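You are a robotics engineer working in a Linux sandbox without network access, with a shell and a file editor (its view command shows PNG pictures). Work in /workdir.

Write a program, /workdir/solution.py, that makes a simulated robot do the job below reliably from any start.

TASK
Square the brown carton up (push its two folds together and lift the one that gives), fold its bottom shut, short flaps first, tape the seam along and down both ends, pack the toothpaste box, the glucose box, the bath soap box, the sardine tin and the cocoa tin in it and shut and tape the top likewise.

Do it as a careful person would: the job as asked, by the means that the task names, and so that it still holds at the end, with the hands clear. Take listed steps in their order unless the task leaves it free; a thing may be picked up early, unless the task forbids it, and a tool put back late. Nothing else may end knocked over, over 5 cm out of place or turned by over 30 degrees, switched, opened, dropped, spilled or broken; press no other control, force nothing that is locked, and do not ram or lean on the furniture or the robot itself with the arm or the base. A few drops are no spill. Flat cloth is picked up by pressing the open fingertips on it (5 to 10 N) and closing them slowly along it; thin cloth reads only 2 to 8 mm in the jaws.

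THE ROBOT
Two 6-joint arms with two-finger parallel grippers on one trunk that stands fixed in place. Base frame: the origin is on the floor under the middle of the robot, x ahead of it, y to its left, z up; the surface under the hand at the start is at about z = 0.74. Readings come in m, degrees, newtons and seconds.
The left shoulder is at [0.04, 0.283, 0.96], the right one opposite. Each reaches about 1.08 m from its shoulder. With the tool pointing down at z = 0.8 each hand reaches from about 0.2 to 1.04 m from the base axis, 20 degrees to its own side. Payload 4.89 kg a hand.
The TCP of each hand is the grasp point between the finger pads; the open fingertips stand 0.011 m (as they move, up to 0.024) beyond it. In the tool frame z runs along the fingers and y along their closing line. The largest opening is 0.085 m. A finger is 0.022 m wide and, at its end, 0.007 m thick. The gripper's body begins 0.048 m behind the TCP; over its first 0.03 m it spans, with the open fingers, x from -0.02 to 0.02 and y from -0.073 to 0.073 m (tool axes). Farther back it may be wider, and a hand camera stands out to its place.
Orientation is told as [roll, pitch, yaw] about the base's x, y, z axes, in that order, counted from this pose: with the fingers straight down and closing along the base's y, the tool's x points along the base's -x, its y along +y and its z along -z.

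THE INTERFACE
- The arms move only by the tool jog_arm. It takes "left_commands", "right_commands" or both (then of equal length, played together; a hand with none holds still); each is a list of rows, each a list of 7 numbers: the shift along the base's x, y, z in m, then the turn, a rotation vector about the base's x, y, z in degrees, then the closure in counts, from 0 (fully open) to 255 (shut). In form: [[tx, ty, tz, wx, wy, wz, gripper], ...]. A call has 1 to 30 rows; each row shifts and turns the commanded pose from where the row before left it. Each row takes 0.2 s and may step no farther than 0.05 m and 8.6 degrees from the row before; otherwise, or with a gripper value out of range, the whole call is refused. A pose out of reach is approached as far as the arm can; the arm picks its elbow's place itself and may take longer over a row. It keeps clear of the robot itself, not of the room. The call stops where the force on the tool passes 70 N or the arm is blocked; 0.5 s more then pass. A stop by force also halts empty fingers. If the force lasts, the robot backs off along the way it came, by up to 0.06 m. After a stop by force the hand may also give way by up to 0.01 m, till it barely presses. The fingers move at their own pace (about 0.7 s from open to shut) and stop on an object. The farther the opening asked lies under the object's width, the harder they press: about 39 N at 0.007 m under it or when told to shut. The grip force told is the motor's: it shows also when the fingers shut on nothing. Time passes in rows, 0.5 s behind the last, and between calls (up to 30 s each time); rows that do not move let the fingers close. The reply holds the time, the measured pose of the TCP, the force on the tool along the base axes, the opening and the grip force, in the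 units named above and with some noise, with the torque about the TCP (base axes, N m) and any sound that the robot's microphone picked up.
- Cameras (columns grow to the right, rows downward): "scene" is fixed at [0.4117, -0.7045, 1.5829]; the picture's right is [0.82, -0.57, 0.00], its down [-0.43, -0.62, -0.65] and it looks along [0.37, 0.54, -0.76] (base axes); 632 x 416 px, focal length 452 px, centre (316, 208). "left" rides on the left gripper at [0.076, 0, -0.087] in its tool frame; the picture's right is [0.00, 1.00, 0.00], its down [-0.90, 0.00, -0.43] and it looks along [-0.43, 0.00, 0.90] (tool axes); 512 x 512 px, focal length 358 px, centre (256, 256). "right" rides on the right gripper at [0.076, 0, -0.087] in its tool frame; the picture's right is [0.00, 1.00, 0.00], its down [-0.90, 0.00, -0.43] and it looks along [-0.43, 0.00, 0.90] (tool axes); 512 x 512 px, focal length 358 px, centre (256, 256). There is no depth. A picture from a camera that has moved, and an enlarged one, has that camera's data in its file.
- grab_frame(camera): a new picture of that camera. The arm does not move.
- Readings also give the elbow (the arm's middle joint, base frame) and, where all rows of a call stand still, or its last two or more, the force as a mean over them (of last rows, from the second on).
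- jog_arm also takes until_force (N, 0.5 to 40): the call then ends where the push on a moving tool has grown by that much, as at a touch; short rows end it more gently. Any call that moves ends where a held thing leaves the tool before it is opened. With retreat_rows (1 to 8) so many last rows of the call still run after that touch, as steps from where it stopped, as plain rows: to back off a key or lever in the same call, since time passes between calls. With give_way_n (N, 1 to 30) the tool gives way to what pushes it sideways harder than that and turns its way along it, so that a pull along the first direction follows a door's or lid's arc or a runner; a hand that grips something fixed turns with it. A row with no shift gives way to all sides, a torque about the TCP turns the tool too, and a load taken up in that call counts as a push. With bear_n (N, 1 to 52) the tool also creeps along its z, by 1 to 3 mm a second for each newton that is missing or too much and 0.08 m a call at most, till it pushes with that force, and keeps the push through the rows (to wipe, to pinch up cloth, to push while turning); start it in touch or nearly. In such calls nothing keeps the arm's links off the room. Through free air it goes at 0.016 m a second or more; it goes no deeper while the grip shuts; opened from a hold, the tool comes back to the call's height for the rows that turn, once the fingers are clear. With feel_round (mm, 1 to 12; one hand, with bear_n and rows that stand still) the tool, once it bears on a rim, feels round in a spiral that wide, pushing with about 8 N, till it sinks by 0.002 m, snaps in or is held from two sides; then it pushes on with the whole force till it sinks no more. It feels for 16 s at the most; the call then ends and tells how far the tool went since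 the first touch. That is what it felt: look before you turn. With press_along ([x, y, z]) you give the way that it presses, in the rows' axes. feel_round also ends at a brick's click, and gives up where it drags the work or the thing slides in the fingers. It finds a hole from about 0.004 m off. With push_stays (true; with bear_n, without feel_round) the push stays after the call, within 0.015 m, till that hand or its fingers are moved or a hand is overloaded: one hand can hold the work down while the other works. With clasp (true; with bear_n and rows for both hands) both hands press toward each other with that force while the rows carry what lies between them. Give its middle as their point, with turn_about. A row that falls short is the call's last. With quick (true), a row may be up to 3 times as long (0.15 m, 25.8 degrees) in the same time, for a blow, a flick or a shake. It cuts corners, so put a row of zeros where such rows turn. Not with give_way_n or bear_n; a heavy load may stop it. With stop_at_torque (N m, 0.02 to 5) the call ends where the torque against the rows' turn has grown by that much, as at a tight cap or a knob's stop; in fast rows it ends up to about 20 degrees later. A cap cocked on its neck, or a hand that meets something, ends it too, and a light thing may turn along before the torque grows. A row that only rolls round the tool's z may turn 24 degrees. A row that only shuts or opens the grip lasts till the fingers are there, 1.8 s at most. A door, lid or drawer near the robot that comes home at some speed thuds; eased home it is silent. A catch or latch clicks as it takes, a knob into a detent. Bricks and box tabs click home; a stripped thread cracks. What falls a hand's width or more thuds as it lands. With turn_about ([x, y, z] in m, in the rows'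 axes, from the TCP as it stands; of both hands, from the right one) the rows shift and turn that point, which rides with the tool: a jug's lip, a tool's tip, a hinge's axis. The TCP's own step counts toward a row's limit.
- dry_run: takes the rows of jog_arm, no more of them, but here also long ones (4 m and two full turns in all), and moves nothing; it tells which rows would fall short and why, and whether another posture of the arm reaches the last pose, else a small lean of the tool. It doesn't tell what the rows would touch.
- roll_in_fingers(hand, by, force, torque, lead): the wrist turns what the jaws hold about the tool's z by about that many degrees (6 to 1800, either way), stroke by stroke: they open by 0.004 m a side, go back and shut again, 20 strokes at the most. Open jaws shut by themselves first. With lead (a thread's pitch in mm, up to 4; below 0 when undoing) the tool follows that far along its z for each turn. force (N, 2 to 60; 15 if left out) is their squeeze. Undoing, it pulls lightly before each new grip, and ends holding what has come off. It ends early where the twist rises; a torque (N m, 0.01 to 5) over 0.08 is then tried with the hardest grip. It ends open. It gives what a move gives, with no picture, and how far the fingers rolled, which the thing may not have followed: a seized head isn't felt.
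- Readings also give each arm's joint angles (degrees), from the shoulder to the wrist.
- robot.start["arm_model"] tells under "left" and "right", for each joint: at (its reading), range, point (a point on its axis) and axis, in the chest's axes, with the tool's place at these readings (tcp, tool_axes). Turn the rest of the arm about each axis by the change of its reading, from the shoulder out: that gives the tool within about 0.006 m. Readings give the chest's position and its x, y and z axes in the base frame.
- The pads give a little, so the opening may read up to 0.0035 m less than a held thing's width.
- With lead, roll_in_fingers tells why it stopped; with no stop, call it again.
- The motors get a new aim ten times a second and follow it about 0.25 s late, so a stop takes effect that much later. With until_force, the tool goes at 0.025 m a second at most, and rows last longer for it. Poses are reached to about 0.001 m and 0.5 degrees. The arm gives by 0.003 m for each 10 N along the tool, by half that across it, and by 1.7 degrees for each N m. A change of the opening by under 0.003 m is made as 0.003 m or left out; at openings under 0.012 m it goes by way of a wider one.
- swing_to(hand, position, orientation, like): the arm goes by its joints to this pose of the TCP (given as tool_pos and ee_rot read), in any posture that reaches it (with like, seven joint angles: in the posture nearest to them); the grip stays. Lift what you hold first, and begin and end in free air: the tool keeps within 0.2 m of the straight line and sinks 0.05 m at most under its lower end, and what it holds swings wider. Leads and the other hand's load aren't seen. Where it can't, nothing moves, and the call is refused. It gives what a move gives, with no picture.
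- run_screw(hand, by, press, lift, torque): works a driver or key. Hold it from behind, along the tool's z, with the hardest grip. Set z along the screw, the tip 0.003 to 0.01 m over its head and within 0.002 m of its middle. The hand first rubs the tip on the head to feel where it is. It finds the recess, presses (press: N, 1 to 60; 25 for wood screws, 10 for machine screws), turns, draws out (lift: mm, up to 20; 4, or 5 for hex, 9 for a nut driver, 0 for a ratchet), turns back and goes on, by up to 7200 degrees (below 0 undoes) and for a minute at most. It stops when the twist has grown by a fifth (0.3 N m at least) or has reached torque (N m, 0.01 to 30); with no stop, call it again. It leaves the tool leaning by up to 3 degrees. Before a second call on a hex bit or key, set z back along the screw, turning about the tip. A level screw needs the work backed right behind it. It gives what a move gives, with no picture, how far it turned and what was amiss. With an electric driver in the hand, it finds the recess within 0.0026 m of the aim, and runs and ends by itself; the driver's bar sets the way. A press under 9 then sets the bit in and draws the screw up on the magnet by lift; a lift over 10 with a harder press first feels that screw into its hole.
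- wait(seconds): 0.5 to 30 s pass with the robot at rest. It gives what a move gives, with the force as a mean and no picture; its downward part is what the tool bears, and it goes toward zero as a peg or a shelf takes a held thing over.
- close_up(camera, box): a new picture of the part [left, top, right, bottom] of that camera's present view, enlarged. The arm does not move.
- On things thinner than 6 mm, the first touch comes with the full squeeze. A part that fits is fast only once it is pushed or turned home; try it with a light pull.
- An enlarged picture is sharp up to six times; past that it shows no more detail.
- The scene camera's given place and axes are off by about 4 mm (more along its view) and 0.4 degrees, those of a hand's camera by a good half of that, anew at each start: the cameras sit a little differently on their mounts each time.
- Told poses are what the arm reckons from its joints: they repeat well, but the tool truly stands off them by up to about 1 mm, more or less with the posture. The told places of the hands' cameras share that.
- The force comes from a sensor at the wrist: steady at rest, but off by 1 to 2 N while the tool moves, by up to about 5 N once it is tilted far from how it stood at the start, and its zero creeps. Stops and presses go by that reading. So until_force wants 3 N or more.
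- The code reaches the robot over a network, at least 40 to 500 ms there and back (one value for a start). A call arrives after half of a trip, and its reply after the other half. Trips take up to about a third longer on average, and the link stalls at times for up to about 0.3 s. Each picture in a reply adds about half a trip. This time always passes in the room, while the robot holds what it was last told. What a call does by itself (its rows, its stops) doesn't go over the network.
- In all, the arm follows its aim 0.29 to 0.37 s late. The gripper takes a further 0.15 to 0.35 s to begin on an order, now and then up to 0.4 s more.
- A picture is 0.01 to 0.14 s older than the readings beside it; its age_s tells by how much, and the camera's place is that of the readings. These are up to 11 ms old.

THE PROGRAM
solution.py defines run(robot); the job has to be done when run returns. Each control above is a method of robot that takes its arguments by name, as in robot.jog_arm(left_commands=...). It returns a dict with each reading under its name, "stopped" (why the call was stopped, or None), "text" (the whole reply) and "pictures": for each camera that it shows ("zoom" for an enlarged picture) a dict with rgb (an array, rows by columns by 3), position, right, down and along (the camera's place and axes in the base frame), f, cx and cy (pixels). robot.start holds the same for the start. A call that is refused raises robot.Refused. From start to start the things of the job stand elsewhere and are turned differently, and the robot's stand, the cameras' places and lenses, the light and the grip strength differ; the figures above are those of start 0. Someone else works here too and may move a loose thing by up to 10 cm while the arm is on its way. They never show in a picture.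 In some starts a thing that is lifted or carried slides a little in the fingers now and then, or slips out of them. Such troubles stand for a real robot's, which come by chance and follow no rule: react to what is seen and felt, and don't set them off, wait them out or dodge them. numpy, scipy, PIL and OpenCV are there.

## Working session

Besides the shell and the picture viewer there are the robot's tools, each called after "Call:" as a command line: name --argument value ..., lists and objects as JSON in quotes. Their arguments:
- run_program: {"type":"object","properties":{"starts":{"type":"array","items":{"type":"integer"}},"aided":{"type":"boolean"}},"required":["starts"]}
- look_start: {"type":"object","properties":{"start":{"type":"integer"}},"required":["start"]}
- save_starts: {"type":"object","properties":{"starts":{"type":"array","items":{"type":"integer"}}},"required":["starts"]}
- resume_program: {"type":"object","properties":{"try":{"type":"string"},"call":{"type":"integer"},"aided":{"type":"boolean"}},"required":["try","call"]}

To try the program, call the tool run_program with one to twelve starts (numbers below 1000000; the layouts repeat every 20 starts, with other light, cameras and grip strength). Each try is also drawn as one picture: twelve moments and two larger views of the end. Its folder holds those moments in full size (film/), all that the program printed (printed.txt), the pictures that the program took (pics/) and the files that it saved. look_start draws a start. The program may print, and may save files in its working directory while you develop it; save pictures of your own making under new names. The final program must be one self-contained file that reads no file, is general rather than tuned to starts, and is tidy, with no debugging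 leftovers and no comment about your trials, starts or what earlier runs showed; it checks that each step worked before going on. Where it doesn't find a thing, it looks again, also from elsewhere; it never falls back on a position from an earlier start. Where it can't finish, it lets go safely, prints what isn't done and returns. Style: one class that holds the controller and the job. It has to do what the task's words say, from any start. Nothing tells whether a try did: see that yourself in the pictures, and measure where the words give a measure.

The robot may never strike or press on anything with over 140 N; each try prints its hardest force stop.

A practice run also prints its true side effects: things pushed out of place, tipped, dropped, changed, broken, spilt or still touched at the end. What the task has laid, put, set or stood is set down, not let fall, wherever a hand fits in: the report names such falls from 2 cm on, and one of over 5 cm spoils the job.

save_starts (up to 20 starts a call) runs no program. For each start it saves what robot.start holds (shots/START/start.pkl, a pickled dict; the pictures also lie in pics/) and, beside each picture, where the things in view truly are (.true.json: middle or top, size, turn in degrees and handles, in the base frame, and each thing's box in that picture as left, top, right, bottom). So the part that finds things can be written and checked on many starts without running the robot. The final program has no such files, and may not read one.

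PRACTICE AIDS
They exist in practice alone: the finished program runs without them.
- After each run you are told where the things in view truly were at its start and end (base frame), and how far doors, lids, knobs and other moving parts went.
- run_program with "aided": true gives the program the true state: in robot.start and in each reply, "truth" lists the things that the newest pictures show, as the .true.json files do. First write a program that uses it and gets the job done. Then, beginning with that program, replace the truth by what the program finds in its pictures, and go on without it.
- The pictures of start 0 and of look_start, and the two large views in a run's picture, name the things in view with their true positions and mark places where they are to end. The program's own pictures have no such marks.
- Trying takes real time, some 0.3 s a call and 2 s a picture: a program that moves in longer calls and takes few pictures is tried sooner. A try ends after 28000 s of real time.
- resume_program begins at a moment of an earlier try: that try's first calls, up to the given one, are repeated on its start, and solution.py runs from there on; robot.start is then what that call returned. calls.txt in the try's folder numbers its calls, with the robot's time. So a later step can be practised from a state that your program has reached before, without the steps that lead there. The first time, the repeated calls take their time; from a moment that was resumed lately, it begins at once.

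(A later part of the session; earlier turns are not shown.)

View /workdir/tmp/m.png

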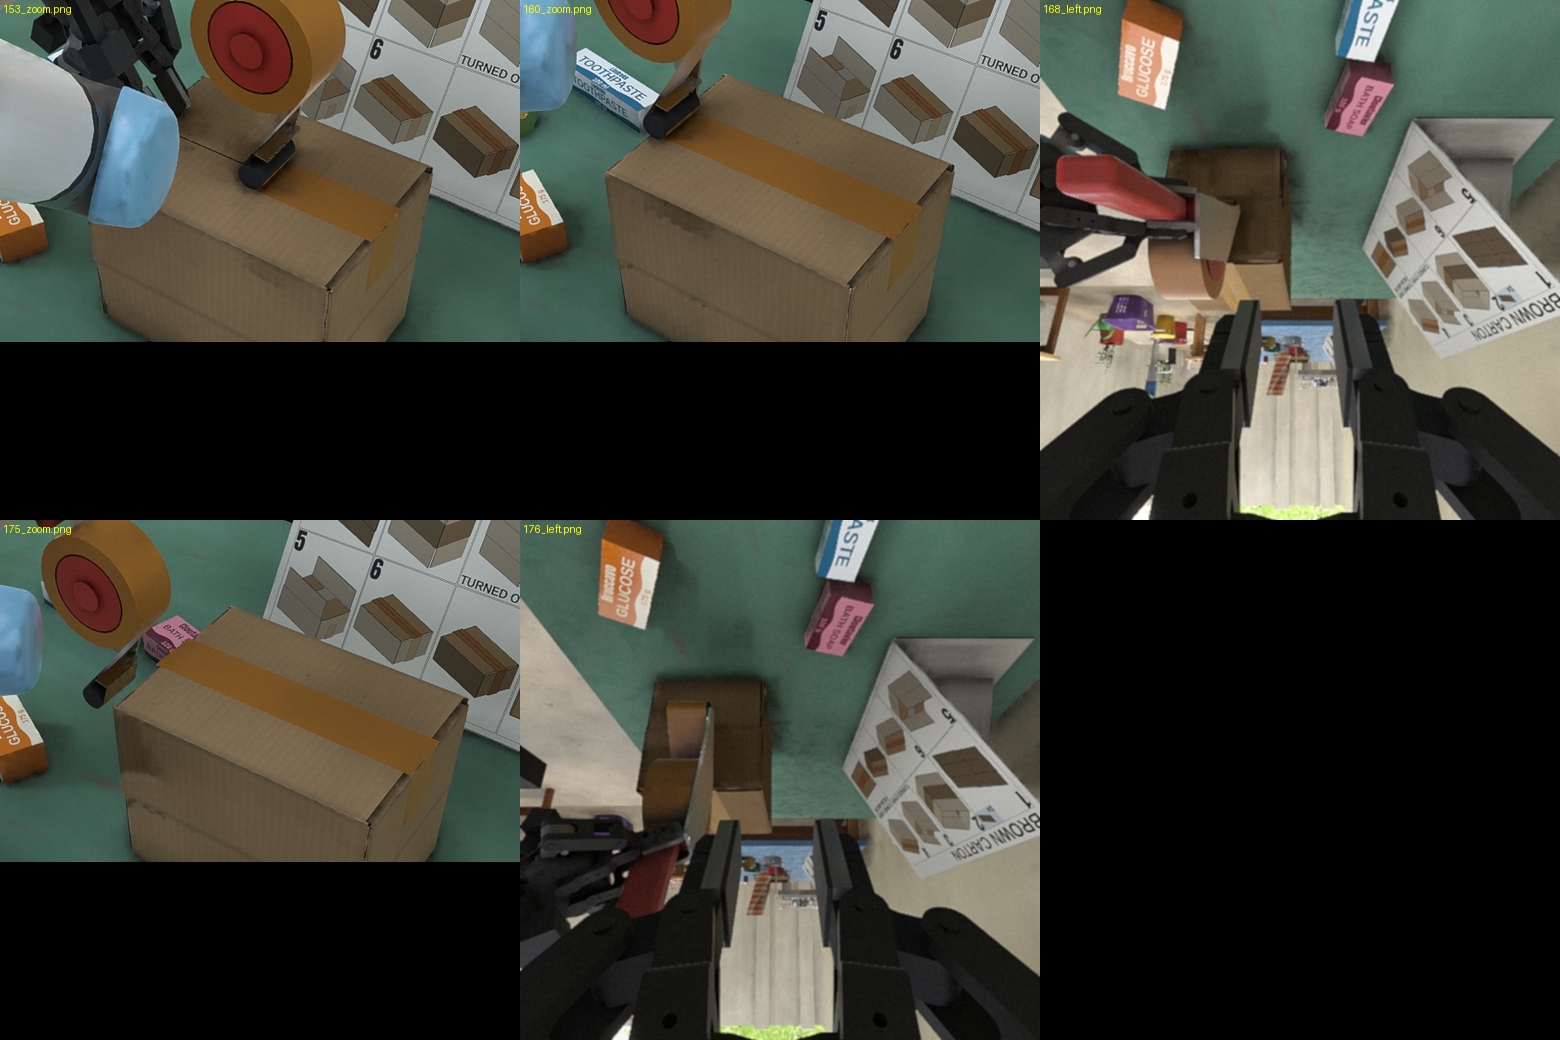

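```bash
cd /workdir; ls; cat lib.py; cat flaps.py
```

```text
__pycache__
e1.py
e2.py
e3.py
e4.py
e5.py
e6.py
e7.py
e8.py
flaps.py
gaps.py
geo.py
kin.py
lib.py
mk.sh
mont.py
pics
runs
shots
show.sh
solution.py
start0
tmp
vis.py
import numpy as np, json
from scipy.spatial.transform import Rotation as Rot
np.set_printoptions(precision=4, suppress=True, linewidth=200)
R0=np.diag([-1.,1,-1])
X,Y,Z=np.eye(3)
def rpy(r,p,y): return Rot.from_euler('xyz',[r,p,y],degrees=True).as_matrix()@R0
def turn(ax,deg): return Rot.from_rotvec(np.asarray(ax,float)*np.radians(deg)).as_matrix()
def unit(v): v=np.asarray(v,float); return v/np.linalg.norm(v)
def frame(z,y):
    z=unit(z); y=unit(np.asarray(y,float)-np.dot(y,z)*z); return np.column_stack([np.cross(y,z),y,z])
LOG=open('log.txt','w')
def print(*a):
    LOG.write(' '.join(map(str,a))+'\n'); LOG.flush()
class Dev:
    more=False
    def __init__(s,robot):
        s.robot=robot; s.r=dict(robot.start); s.T={}; s.take(robot.start)
        s.g={h:(0 if s.r[h+'_grip_width']>0.08 else 255) for h in('left','right')}
        s.cmd={h:s.pose(h) for h in('left','right')}
        s.n=0
    def take(s,r):
        s.r.update(r)
        t=r.get('truth')
        if t:
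            t=t['things'] if isinstance(t,dict) else t
            s.now={x['name'].replace('brown carton ',''):x for x in t}; s.T.update(s.now)
        return r
    def pose(s,h): return np.array(s.r[h+'_tool_pos']), rpy(*s.r[h+'_ee_rot'])
    def rows(s,ways,v,w):
        cur={h:s.cmd[h] for h in ways}; out={h:[] for h in ways}
        for k in range(len(next(iter(ways.values())))):
            st={}
            for h in ways:
                wp=ways[h][k]; p,R=wp[0],wp[1]
                if len(wp)>2: s.g[h]=wp[2]
                st[h]=(np.array(p)-cur[h][0],Rot.from_matrix(R@cur[h][1].T).as_rotvec(degrees=True)); cur[h]=(np.array(p),R)
            n=int(max(1,*[max(np.ceil(np.linalg.norm(d)/v),np.ceil(np.linalg.norm(a)/w)) for d,a in st.values()]))
            for h,(d,a) in st.items(): out[h]+=[[*map(float,d/n),*map(float,a/n),int(s.g[h])]]*n
        return out,cur
    def go(s,left=None,right=None,v=0.045,w=8,log='',**kw):
        ways={h:x for h,x in(('left',left),('right',right)) if x is not None}
        out,cur=s.rows(ways,v,w)
        n=len(next(iter(out.values())))
        for i in range(0,n,30):
            r=s.take(s.robot.jog_arm(**{h+'_commands':out[h][i:i+30] for h in out},**kw))
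            if r['stopped']: break
        for h in ways:
            s.cmd[h]=s.pose(h) if (r['stopped'] or 'bear_n' in kw) else cur[h]
        if r['stopped']: s.cmd={h:s.pose(h) for h in s.cmd}
        s.log(log,ways,cur,r)
        return r
    def log(s,tag,hands=('left','right'),cur=None,r=None):
        r=r or s.r
        o=f"[{s.r['time_s']:.1f}] {tag}"
        for h in hands:
            p,R=s.pose(h)
            o+=f" |{h[0].upper()} {p}"
            if cur: o+=f" e{np.round((p-cur[h][0])*1000).astype(int)} {np.degrees(Rot.from_matrix(R@cur[h][1].T).magnitude()):.0f}d"
            o+=f" F{s.r[h+'_wrist_force']}".replace(', ',',')+(f" M{s.r[h+'_ft_torque']} w{s.r[h+'_grip_width']}".replace(', ',',') if s.more else '')
        if r.get('stopped'): o+=' STOP '+str(r['stopped'])[:60]
        known=('stops so','left_','right_','time_s','chest','left j','right j')
        ex=[l for l in r['text'].split('\n') if not l.startswith(known+('stopped',))]
        if ex: o+=' ## '+' / '.join(ex)
        print(o)
    def pic(s,c): return s.take(s.robot.grab_frame(camera=c))['pictures'][c]
    def zoom(s,c,box): return s.take(s.robot.close_up(camera=c,box=[int(b) for b in box]))['pictures']['zoom']
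    def look_at(s,p,size=0.25,cam='scene'):
        c=s.robot.start['pictures'][cam] if cam in s.robot.start.get('pictures',{}) else None
        if c is None or cam!='scene': c=getattr(s,'scam',None) or s.pic(cam)
        s.scam=c
        d=np.array(p)-c['position']; z=d@c['along']; u=c['cx']+c['f']*(d@c['right'])/z; v=c['cy']+c['f']*(d@c['down'])/z; a=c['f']*size/z
        H,W=c['rgb'].shape[:2]
        return s.zoom(cam,[max(0,u-a),max(0,v-a*.66),min(W,u+a),min(H,v+a*.66)])
    def state(s,tag='',only=None):
        o=[]
        for n,t in sorted(s.now.items()):
            if only and not any(k in n for k in only): continue
            if 'now' in t: o.append(f"{''.join(w[0] for w in n.split())}={t['now']:.0f}")
            elif n in('brown carton','red tape gun'): o.append(f"{n[-3:]}:{t['centre']} y{t['yaw']} t{t['tilt']}")
        print('   truth',tag,' '.join(o))
    def wait(s,t): r=s.take(s.robot.wait(seconds=t)); s.log('wait',r=r); return r
def tipext(w):
    s=(w/2-0.0045)/0.0572; return 0.011+0.0498*(np.sqrt(1-s*s)-0.747)
def count(w): return int(np.interp(w,[0,0.02,0.038,0.085],[255,200,140,0]))
def press(R,w,pt,n,finger=0,off=0.002):
    ys=(-w/2-.007,w/2+.007) if finger==0 else (finger*w/2,finger*(w/2+.007))
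    C=np.array([[x,y,tipext(w)] for x in(-0.011,0.011) for y in ys])@R.T
    m=C.mean(0); return pt-m+n*(off-((C-m)@n).min())
class Flaps:
    def __init__(s,c,yaw):
        s.c=c; s.Q=turn(Z,yaw); s.u,s.v=s.Q[:,0],s.Q[:,1]
    def at(s,k,b,r,along):
        w,half,dz,t={'L':(s.v,.122,-.004,s.u),'R':(-s.v,.122,-.004,s.u),'F':(s.u,.087,0,s.v),'N':(-s.u,.087,0,s.v)}[k]
        a=np.radians(b); return s.c+w*half+dz*Z+r*(Z*np.cos(a)-w*np.sin(a))+along*t, w*np.cos(a)+Z*np.sin(a)
    def short(s,sg,b,off=.002,r=.044):
        R=s.Q@turn(X,-sg*42)@rpy(0,0,-90*sg); return press(R,.05,*s.at('L' if sg>0 else 'R',b,r,0.0),0,off),R,.05
    def holder(s,b,off=.002):
        R=s.Q@turn(Y,12)@R0; return press(R,.085,*s.at('R',b,.076,-.036),-1,off),R,.085
    def pinch(s,sg,b,w,back=0,t=58):
        R=s.Q@turn(Y,-sg*b)@turn(X,-sg*t)@rpy(0,0,-90*sg); p,n=s.at('F' if sg>0 else 'N',b,.068,sg*.113); return p-back*R[:,2],R,w
    def clamp(s,dz):
        R=s.Q@turn(X,-25)@rpy(0,0,-90); return press(R,.085,s.c+.104*s.v+dz*Z,Z),R,.085
    def straddle(s,b,w,centred=False,off=.002):
        R=s.Q@turn(X,-42)@rpy(0,0,-90); p,n=s.at('F',b,.07,.100)
        if centred: return press(R,w,p-s.u*((p-s.c)@s.u),Z,0,off),R,w
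        return press(R,w,p,n,1,off),R,w
LEAN=25
GRIP=np.array([-.042,-.0145,.028]); ROLLER=np.array([.1415,-.048,.029]); TG=turn(Y,-LEAN)@rpy(0,0,180)
def gun_hand(o,G): return o+G@GRIP,G@TG
def roller_at(F,y,z,th):
    G=F.Q@turn(Y,-90)@turn(Z,270-th); return gun_hand(F.c+y*F.v+z*Z-G@ROLLER,G)
```

```bash
cd /workdir; for f in e1.py e2.py e5.py e6.py e8.py mk.sh show.sh mont.py; do echo "=== $f"; cat $f; done
```

```text
=== e1.py
def run(robot):
    s=Dev(robot)
    t=s.T['inside']
    Q=turn(Z,t['yaw']+90); u,v=Q[:,0],Q[:,1]
    c=np.array(t['top'])+0.0445*u; c[2]=0.74
    P=lambda x,y,z: c+x*u+y*v+z*Z
    G=140
    st=lambda: s.state(only=('wall','brown'))
    def tip(p,R): return (p-0.023*R[:,2],R,G)
    RL=Q@rpy(0,0,-90); RR=Q@rpy(0,0,90)
    s.go(left=[tip(P(0,0.138,0.12),RL),tip(P(0,0.138,0.001),RL)],right=[tip(P(0,-0.31,0.12),RR),tip(P(0,-0.31,0.001),RR)],log='low')
    s.go(right=[(s.cmd['right'][0]+0.05*v,RR)],until_force=6,log='push',v=0.005)
    p0=s.cmd['right'][0].copy(); l0=s.cmd['left'][0].copy()
    s.go(right=[(p0+0.006*v,RR),(p0+0.006*v+0.015*Z,RR)],log='press'); st()
    for d in(0.012,0.016,0.020,0.024):
        s.go(right=[(p0+d*v+0.015*Z,RR)],log=f'press {d}'); st()
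        if s.T['left wall']['now']>4: break
    cl=np.array([-0.011,0,0.023]); cr=np.array([-0.011,0,0.023-0.007])
    left0=l0+RL@cl; fold0=p0+RR@cr
    def both(a,squeeze=0):
        sh=-0.085*v*np.clip((a-20)/70,0,1)
        lean=np.clip(a-65,0,45); R=turn(u,-lean)@RR
        cr_=cr-np.array([0,0,min(0.010,a*0.0003)])
        f=fold0+0.17*(v*(1-np.cos(np.radians(a)))+Z*np.sin(np.radians(a)))+sh+squeeze*v-0.007*Z
        tl=np.clip(a-50,0,60)*35/60; L=turn(u,-tl)@RL
        return (left0+sh+Z*0.022*np.sin(np.radians(tl))-L@cl,L),(f-R@cr_,R)
    def sweep(A,sq=None,hands=2):
        W=[both(a,0 if sq is None else q) for a,q in zip(A,A if sq is None else sq)]
        s.go(left=[w[0] for w in W] if hands==2 else None,right=[w[1] for w in W],log=f'arc {A[-1]}'); st()
    sweep([10,14],[d*0.7,d*0.5]); sweep([18,22,26,30],[d*0.3,d*0.15,0,0])
    s.look_at(P(0,-0.1,0.05),0.35)
    sweep([35,40,50,60,70,80,90]); sweep([100,110])
    s.look_at(P(0,-0.1,0.05),0.35)
    p,L=s.cmd['left']
    s.go(left=[(p+0.05*v+0.03*Z,L),(p+0.14*v+0.1*Z,L)],log='left off'); st()
    for top in(125,140,155):
        sweep(list(range(115,top+1,5)),hands=1)
        if top==140: s.look_at(P(0,-0.1,0.05),0.35)
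        for a in(110,100,90,80):
            sweep([a],hands=1)
            if s.T['left wall']['now']>a+12: break
        sweep([90,100,110],hands=1) if a<100 else None
    s.wait(3); s.look_at(P(0,-0.1,0.05),0.35); s.state()
=== e2.py
def run(robot):
    s=Dev(robot); G=140; s.g={'left':G,'right':G}
    u,v=X,Y
    st=lambda: s.state(only=('wall','brown','bottom'))
    s.look_at([.61,-.3,.85],0.35)
    p,R=s.cmd['right']
    for d in([0,-.03,.005],[0,-.06,.008],[0,-.09,.005],[0,-.12,0],[0,-.16,0]):
        s.go(right=[(p+d,R)],log='back',v=0.01); st()
    s.wait(5); s.look_at([.61,-.3,.85],0.35); st()
    a=np.radians(s.T['left wall']['now'])
    c=np.array(s.T['brown carton']['centre']); c=c+0.085*(Z*np.sin(a)-v*np.cos(a)); c[2]=0.74+0.087
    SG={'left':1,'right':-1}
    def hold(h,c,az,gap):
        R=turn(v,az)@turn(u,-SG[h]*30)@rpy(0,0,-90*SG[h])
        return (c+SG[h]*gap*v-R@[-0.011,0,0.011],R,0)
    def both(L,**kw): return s.go(left=[hold('left',*x) for x in L],right=[hold('right',*x) for x in L],**kw)
    s.go(right=[(p+[0,-.22,0.03],rpy(0,0,90))],log='off')
    both([(c+0.1*Z,-50,0.19),(c,-50,0.16)],log='near')
    for g in(0.13,0.124,0.121,0.119):
        both([(c,-50,g)],log=f'gap {g}',v=0.01); st()
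    s.look_at([.61,-.3,.85],0.35)
    c2=c.copy(); c2[2]=0.74+0.17
    both([(c2,-50,g)],log='lift',v=0.02); st()
    both([(c2,40,g)],log='turn',w=6); st()
    c3=c.copy(); c3[2]=0.74+0.139
    both([(c3,40,g)],log='down',v=0.02); st()
    both([(c3-0.01*Z,40,g)],log='down',until_force=3); st()
    c3[2]=(s.pose('left')[0]+s.pose('left')[1]@[-0.011,0,0.011])[2]; print(c3)
    both([(c3,40,0.135)],log='open',v=0.005); st()
    both([(c3,40,0.17)],log='open'); st()
    s.look_at([.61,-.3,.85],0.35); s.state()
    for k,t in s.now.items():
        if 'pivot' in t: print(k,t['pivot'],t['axis'],t['centre'])
=== e5.py
def run(robot):
    s=Dev(robot); u,v=X,Y
    c=np.array([0.618,-0.320,0.927]); F=Flaps(c,0)
    st=lambda: s.state(only=('left wall','brown','bottom'))
    s.scam=s.pic('scene')
    W=lambda x,d=(0,0,0): (x[0]+d,x[1],count(x[2]))
    p,R=s.cmd['right']; pl,RL=s.cmd['left']
    s.go(right=[(p+[0,-0.03,0.15],R),W(F.short(-1,0,.02))],left=[(pl+[0,0.03,0.15],RL),W(F.short(1,0,.02))],log='up')
    B=[0,10,20,32,45,58,71,84,97]
    s.go(left=[W(F.short(1,b)) for b in B],right=[W(F.short(-1,b)) for b in B],log='short'); st()
    s.go(right=[W(F.short(-1,b)) for b in(75,50)]+[W(F.short(-1,50),(0,-.02,.08)),W(F.holder(50),(0,0,.07)),W(F.holder(45))],log='round'); st()
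    s.go(right=[W(F.holder(b)) for b in(56,68,79,90)],log='hold'); st()
    s.go(left=[(s.cmd['left'][0]+[0,0.06,0.04],s.cmd['left'][1]),W(F.pinch(1,0,.04,.06)),W(F.pinch(1,0,.04))],log='round'); s.log('',['right']); st()
    s.go(left=[W(F.pinch(1,0,0))],log='pinch'); s.pic('left'); st()
    s.go(left=[W(F.pinch(1,b,0)) for b in range(0,57,7)],log='F56'); s.log('',['right']); st()
    s.go(right=[W(F.holder(90),(0,0,.03))],log='lift',v=.015); s.log('',['left']); st()
    s.go(left=[W(F.pinch(1,b,0)) for b in(63,56,49,42)],log='F63'); st()
    s.go(right=[W(F.holder(90),(0,0,.125)),W(F.pinch(-1,0,.04,.08),(0,0,.02)),W(F.pinch(-1,0,.04))],log='round'); st()
    s.go(right=[W(F.pinch(-1,0,0))],log='pinch'); s.pic('right'); st()
    s.go(right=[W(F.pinch(-1,b,0)) for b in range(0,69,7)],log='N63'); s.log('',['left']); st()
    s.go(right=[W(F.pinch(-1,b,0)) for b in (68,60,52,44,38)],log='N68'); s.log('',['left']); st()
    s.go(left=[W(F.pinch(1,36,.03))],right=[W(F.pinch(-1,38,.03))],log='open'); st()
    s.go(left=[W(F.pinch(1,36,.03,.06)),W(F.clamp(.1),(0,.06,0))],right=[W(F.pinch(-1,38,.03,.06)),([0.6,-0.6,1.05],rpy(0,0,60))],log='back'); st()
    s.go(left=[W(F.clamp(.085))],log='over'); s.pic('left'); st()
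    for d in(.05,.025,0,-.005): s.go(left=[W(F.clamp(d))],log=f'down {d}',v=.012); st()
    s.go(right=[([0.6,-0.62,1.0],rpy(0,0,0),0)],log='off'); s.log('',['left'])
    s.look_at(c,0.3); s.pic('left'); s.state()
=== e6.py
def run(robot):
    s=Dev(robot); u,v=X,Y; s.g={'left':255,'right':255}; s.more=True
    c=np.array([0.618,-0.320,0.927]); F=Flaps(c,0)
    st=lambda: s.state(only=('left wall','brown','bottom','gun'))
    s.scam=s.pic('scene')
    W=lambda x,d=(0,0,0): (x[0]+d,x[1],count(x[2]))
    s.go(right=[W(F.pinch(-1,68,0))],left=[W(F.pinch(1,36,0))],log='N68')
    s.go(left=[W(F.pinch(1,34,.03))],log='open'); st()
    s.go(left=[W(F.pinch(1,34,.03,.06)),W(F.straddle(22,.036,off=.008),(0,.07,0)),W(F.straddle(22,.036,off=.008))],log='round'); st()
    s.go(left=[W(F.straddle(b,.036)) for b in(30,40,50,60,68)],log='F68'); s.pic('left'); st()
    s.go(right=[W(F.pinch(-1,64,.02))],log='open'); st()
    s.go(right=[W(F.pinch(-1,64,.02,.06)),([0.6,-0.62,1.05],rpy(0,0,60),0)],log='back'); st()
    s.go(left=[W(F.straddle(b,w,True)) for b,w in((76,.031),(83,.028),(90,.028))],log='F90'); st()
    s.go(left=[W(F.straddle(90,.028,True),(0,0,-.008))],log='press',v=.004); st()
    s.pic('left'); s.pic('right'); st()
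    g=s.T['red tape gun']; o=np.array([*g['centre'][:2],.74]); G=turn(Z,g['yaw']); p,R=gun_hand(o,G); k=count(.06)
    s.go(right=[([.6,-.68,1.0],rpy(0,0,-40),k),(p+.12*Z,R,k)],w=8.5,log='over'); s.pic('right')
    s.go(right=[(p,R,k)],log='down',v=.03)
    s.go(right=[(p,R,255)],log='grip'); s.pic('right'); st()
    s.go(right=[(p+.03*Z,R)],log='lift',v=.015); st(); s.wait(.5)
    s.go(right=[(p+.25*Z,R)],log='lift'); st(); s.pic('right')
    P=np.array([.6,-.72,1.08])
    s.go(right=[(P,turn(Y,-90*t*t)@turn(Z,10+145*t)@TG) for t in(.25,.5,.75,1)],log='turn'); st()
    s.go(right=[roller_at(F,-.122-.014-.02,-.05,115)],log='pre'); st(); s.wait(.5); s.pic('right'); s.pic('scene'); st()
=== e8.py
def run(robot):
    s=Dev(robot); s.g={'left':count(.028),'right':255}; s.more=True
    c=np.array([0.6095,-0.3185,0.927]); F=Flaps(c,1)
    st=lambda: s.state(only=('brown','front bottom','back bottom'))
    s.scam=s.pic('scene')
    def go(L,**k):
        r=s.go(right=L,**k); st()
        if r['stopped'] or np.linalg.norm(r['right_wrist_force'])>22: raise SystemExit
    try:
        H=.1238; r=.012; T=.00175
        go([roller_at(F,-H-r-.01,-.05,145)],log='pre',v=.02,w=6)
        for d in(.002,.004,.006): go([roller_at(F,-H-r+d,-.05,145)],log=f'in {d}',v=.008)
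        go([roller_at(F,-H-r+.005,-.03,145)],log='up',v=.008)
        go([roller_at(F,-H-r+.005,-.005,145)],log='up',v=.008)
        for a in(30,60,90):
            e=r-np.interp(a,[0,90],[.004,.002]); go([roller_at(F,-H+.002*a/90-e*np.cos(np.radians(a)),T+e*np.sin(np.radians(a)),np.interp(a,[0,90],[145,60]))],log=f'edge {a}',v=.015,w=5)
        go([roller_at(F,.0,T+r-.002,60)],log='top',v=.015)
        s.look_at(c,.22)
        p,R=s.cmd['left']
        s.go(left=[(p+[0,.03,.03],R),(p+[0.1,.33,.15],R)],log='left off'); st()
        for y,d in((.03,0),(.06,-.001),(.09,-.003),(.12,0)):
            go([roller_at(F,y,T+r-d,60)],log=f'top {y} {d}',v=.015)
        s.look_at(c,.22)
        for a in(30,60,90):
            e=r; go([roller_at(F,H-.002+.002*a/90+e*np.sin(np.radians(a)),T+e*np.cos(np.radians(a)),np.interp(a,[0,90],[60,20]))],log=f'edge {a}',v=.015,w=5)
        for z in(-.02,-.045,-.07): go([roller_at(F,H+r-.001,z,20)],log=f'down {z}',v=.01)
        s.pic('left')
        for th in(35,45,55,65): go([roller_at(F,H+r-.001,-.07,th)],log=f'tilt {th}',v=.015,w=4)
        go([roller_at(F,H+r+.04,-.07,65)],log=f'away',v=.01)
    except SystemExit: pass
    s.look_at(c,.22); s.pic('left')
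=== mk.sh
#!/bin/bash
cat lib.py "$@" > solution.py; python3 -m py_compile solution.py && date
=== show.sh
#!/bin/bash
D=$(ls -d runs/* | tail -1); date; echo $D
python3 - $D <<'PY'
import sys,re
t=open(sys.argv[1]+'/log.txt').read()
t=re.sub(r'\n   truth ',' =>',t); t=re.sub(r' +',' ',t).replace('[ ','[').replace(' ]',']')
print(t)
PY
ls $D/pics/*${1:-zoom}.png >/dev/null 2>&1 && python3 mont.py tmp/m.png ${2:-3} ${3:-500} $(ls $D/pics/*${1:-zoom}.png | grep -v /000_)
=== mont.py
import sys
from PIL import Image, ImageDraw
def mont(files,out,cols=3,size=None):
    ims=[Image.open(f).convert('RGB') for f in files]
    if size: ims=[i.resize((size,int(i.height*size/i.width)),Image.LANCZOS) for i in ims]
    w=max(i.width for i in ims);h=max(i.height for i in ims)
    cols=min(cols,len(ims))
    W=Image.new('RGB',(w*cols,h*((len(ims)+cols-1)//cols)))
    for k,(i,f) in enumerate(zip(ims,files)):
        ImageDraw.Draw(i).text((3,3),f.split('/')[-1],fill=(255,255,0))
        W.paste(i,((k%cols)*w,(k//cols)*h))
    W.save(out)
if __name__=='__main__':
    mont(sys.argv[4:],sys.argv[1],int(sys.argv[2]),int(sys.argv[3]) or None)
```

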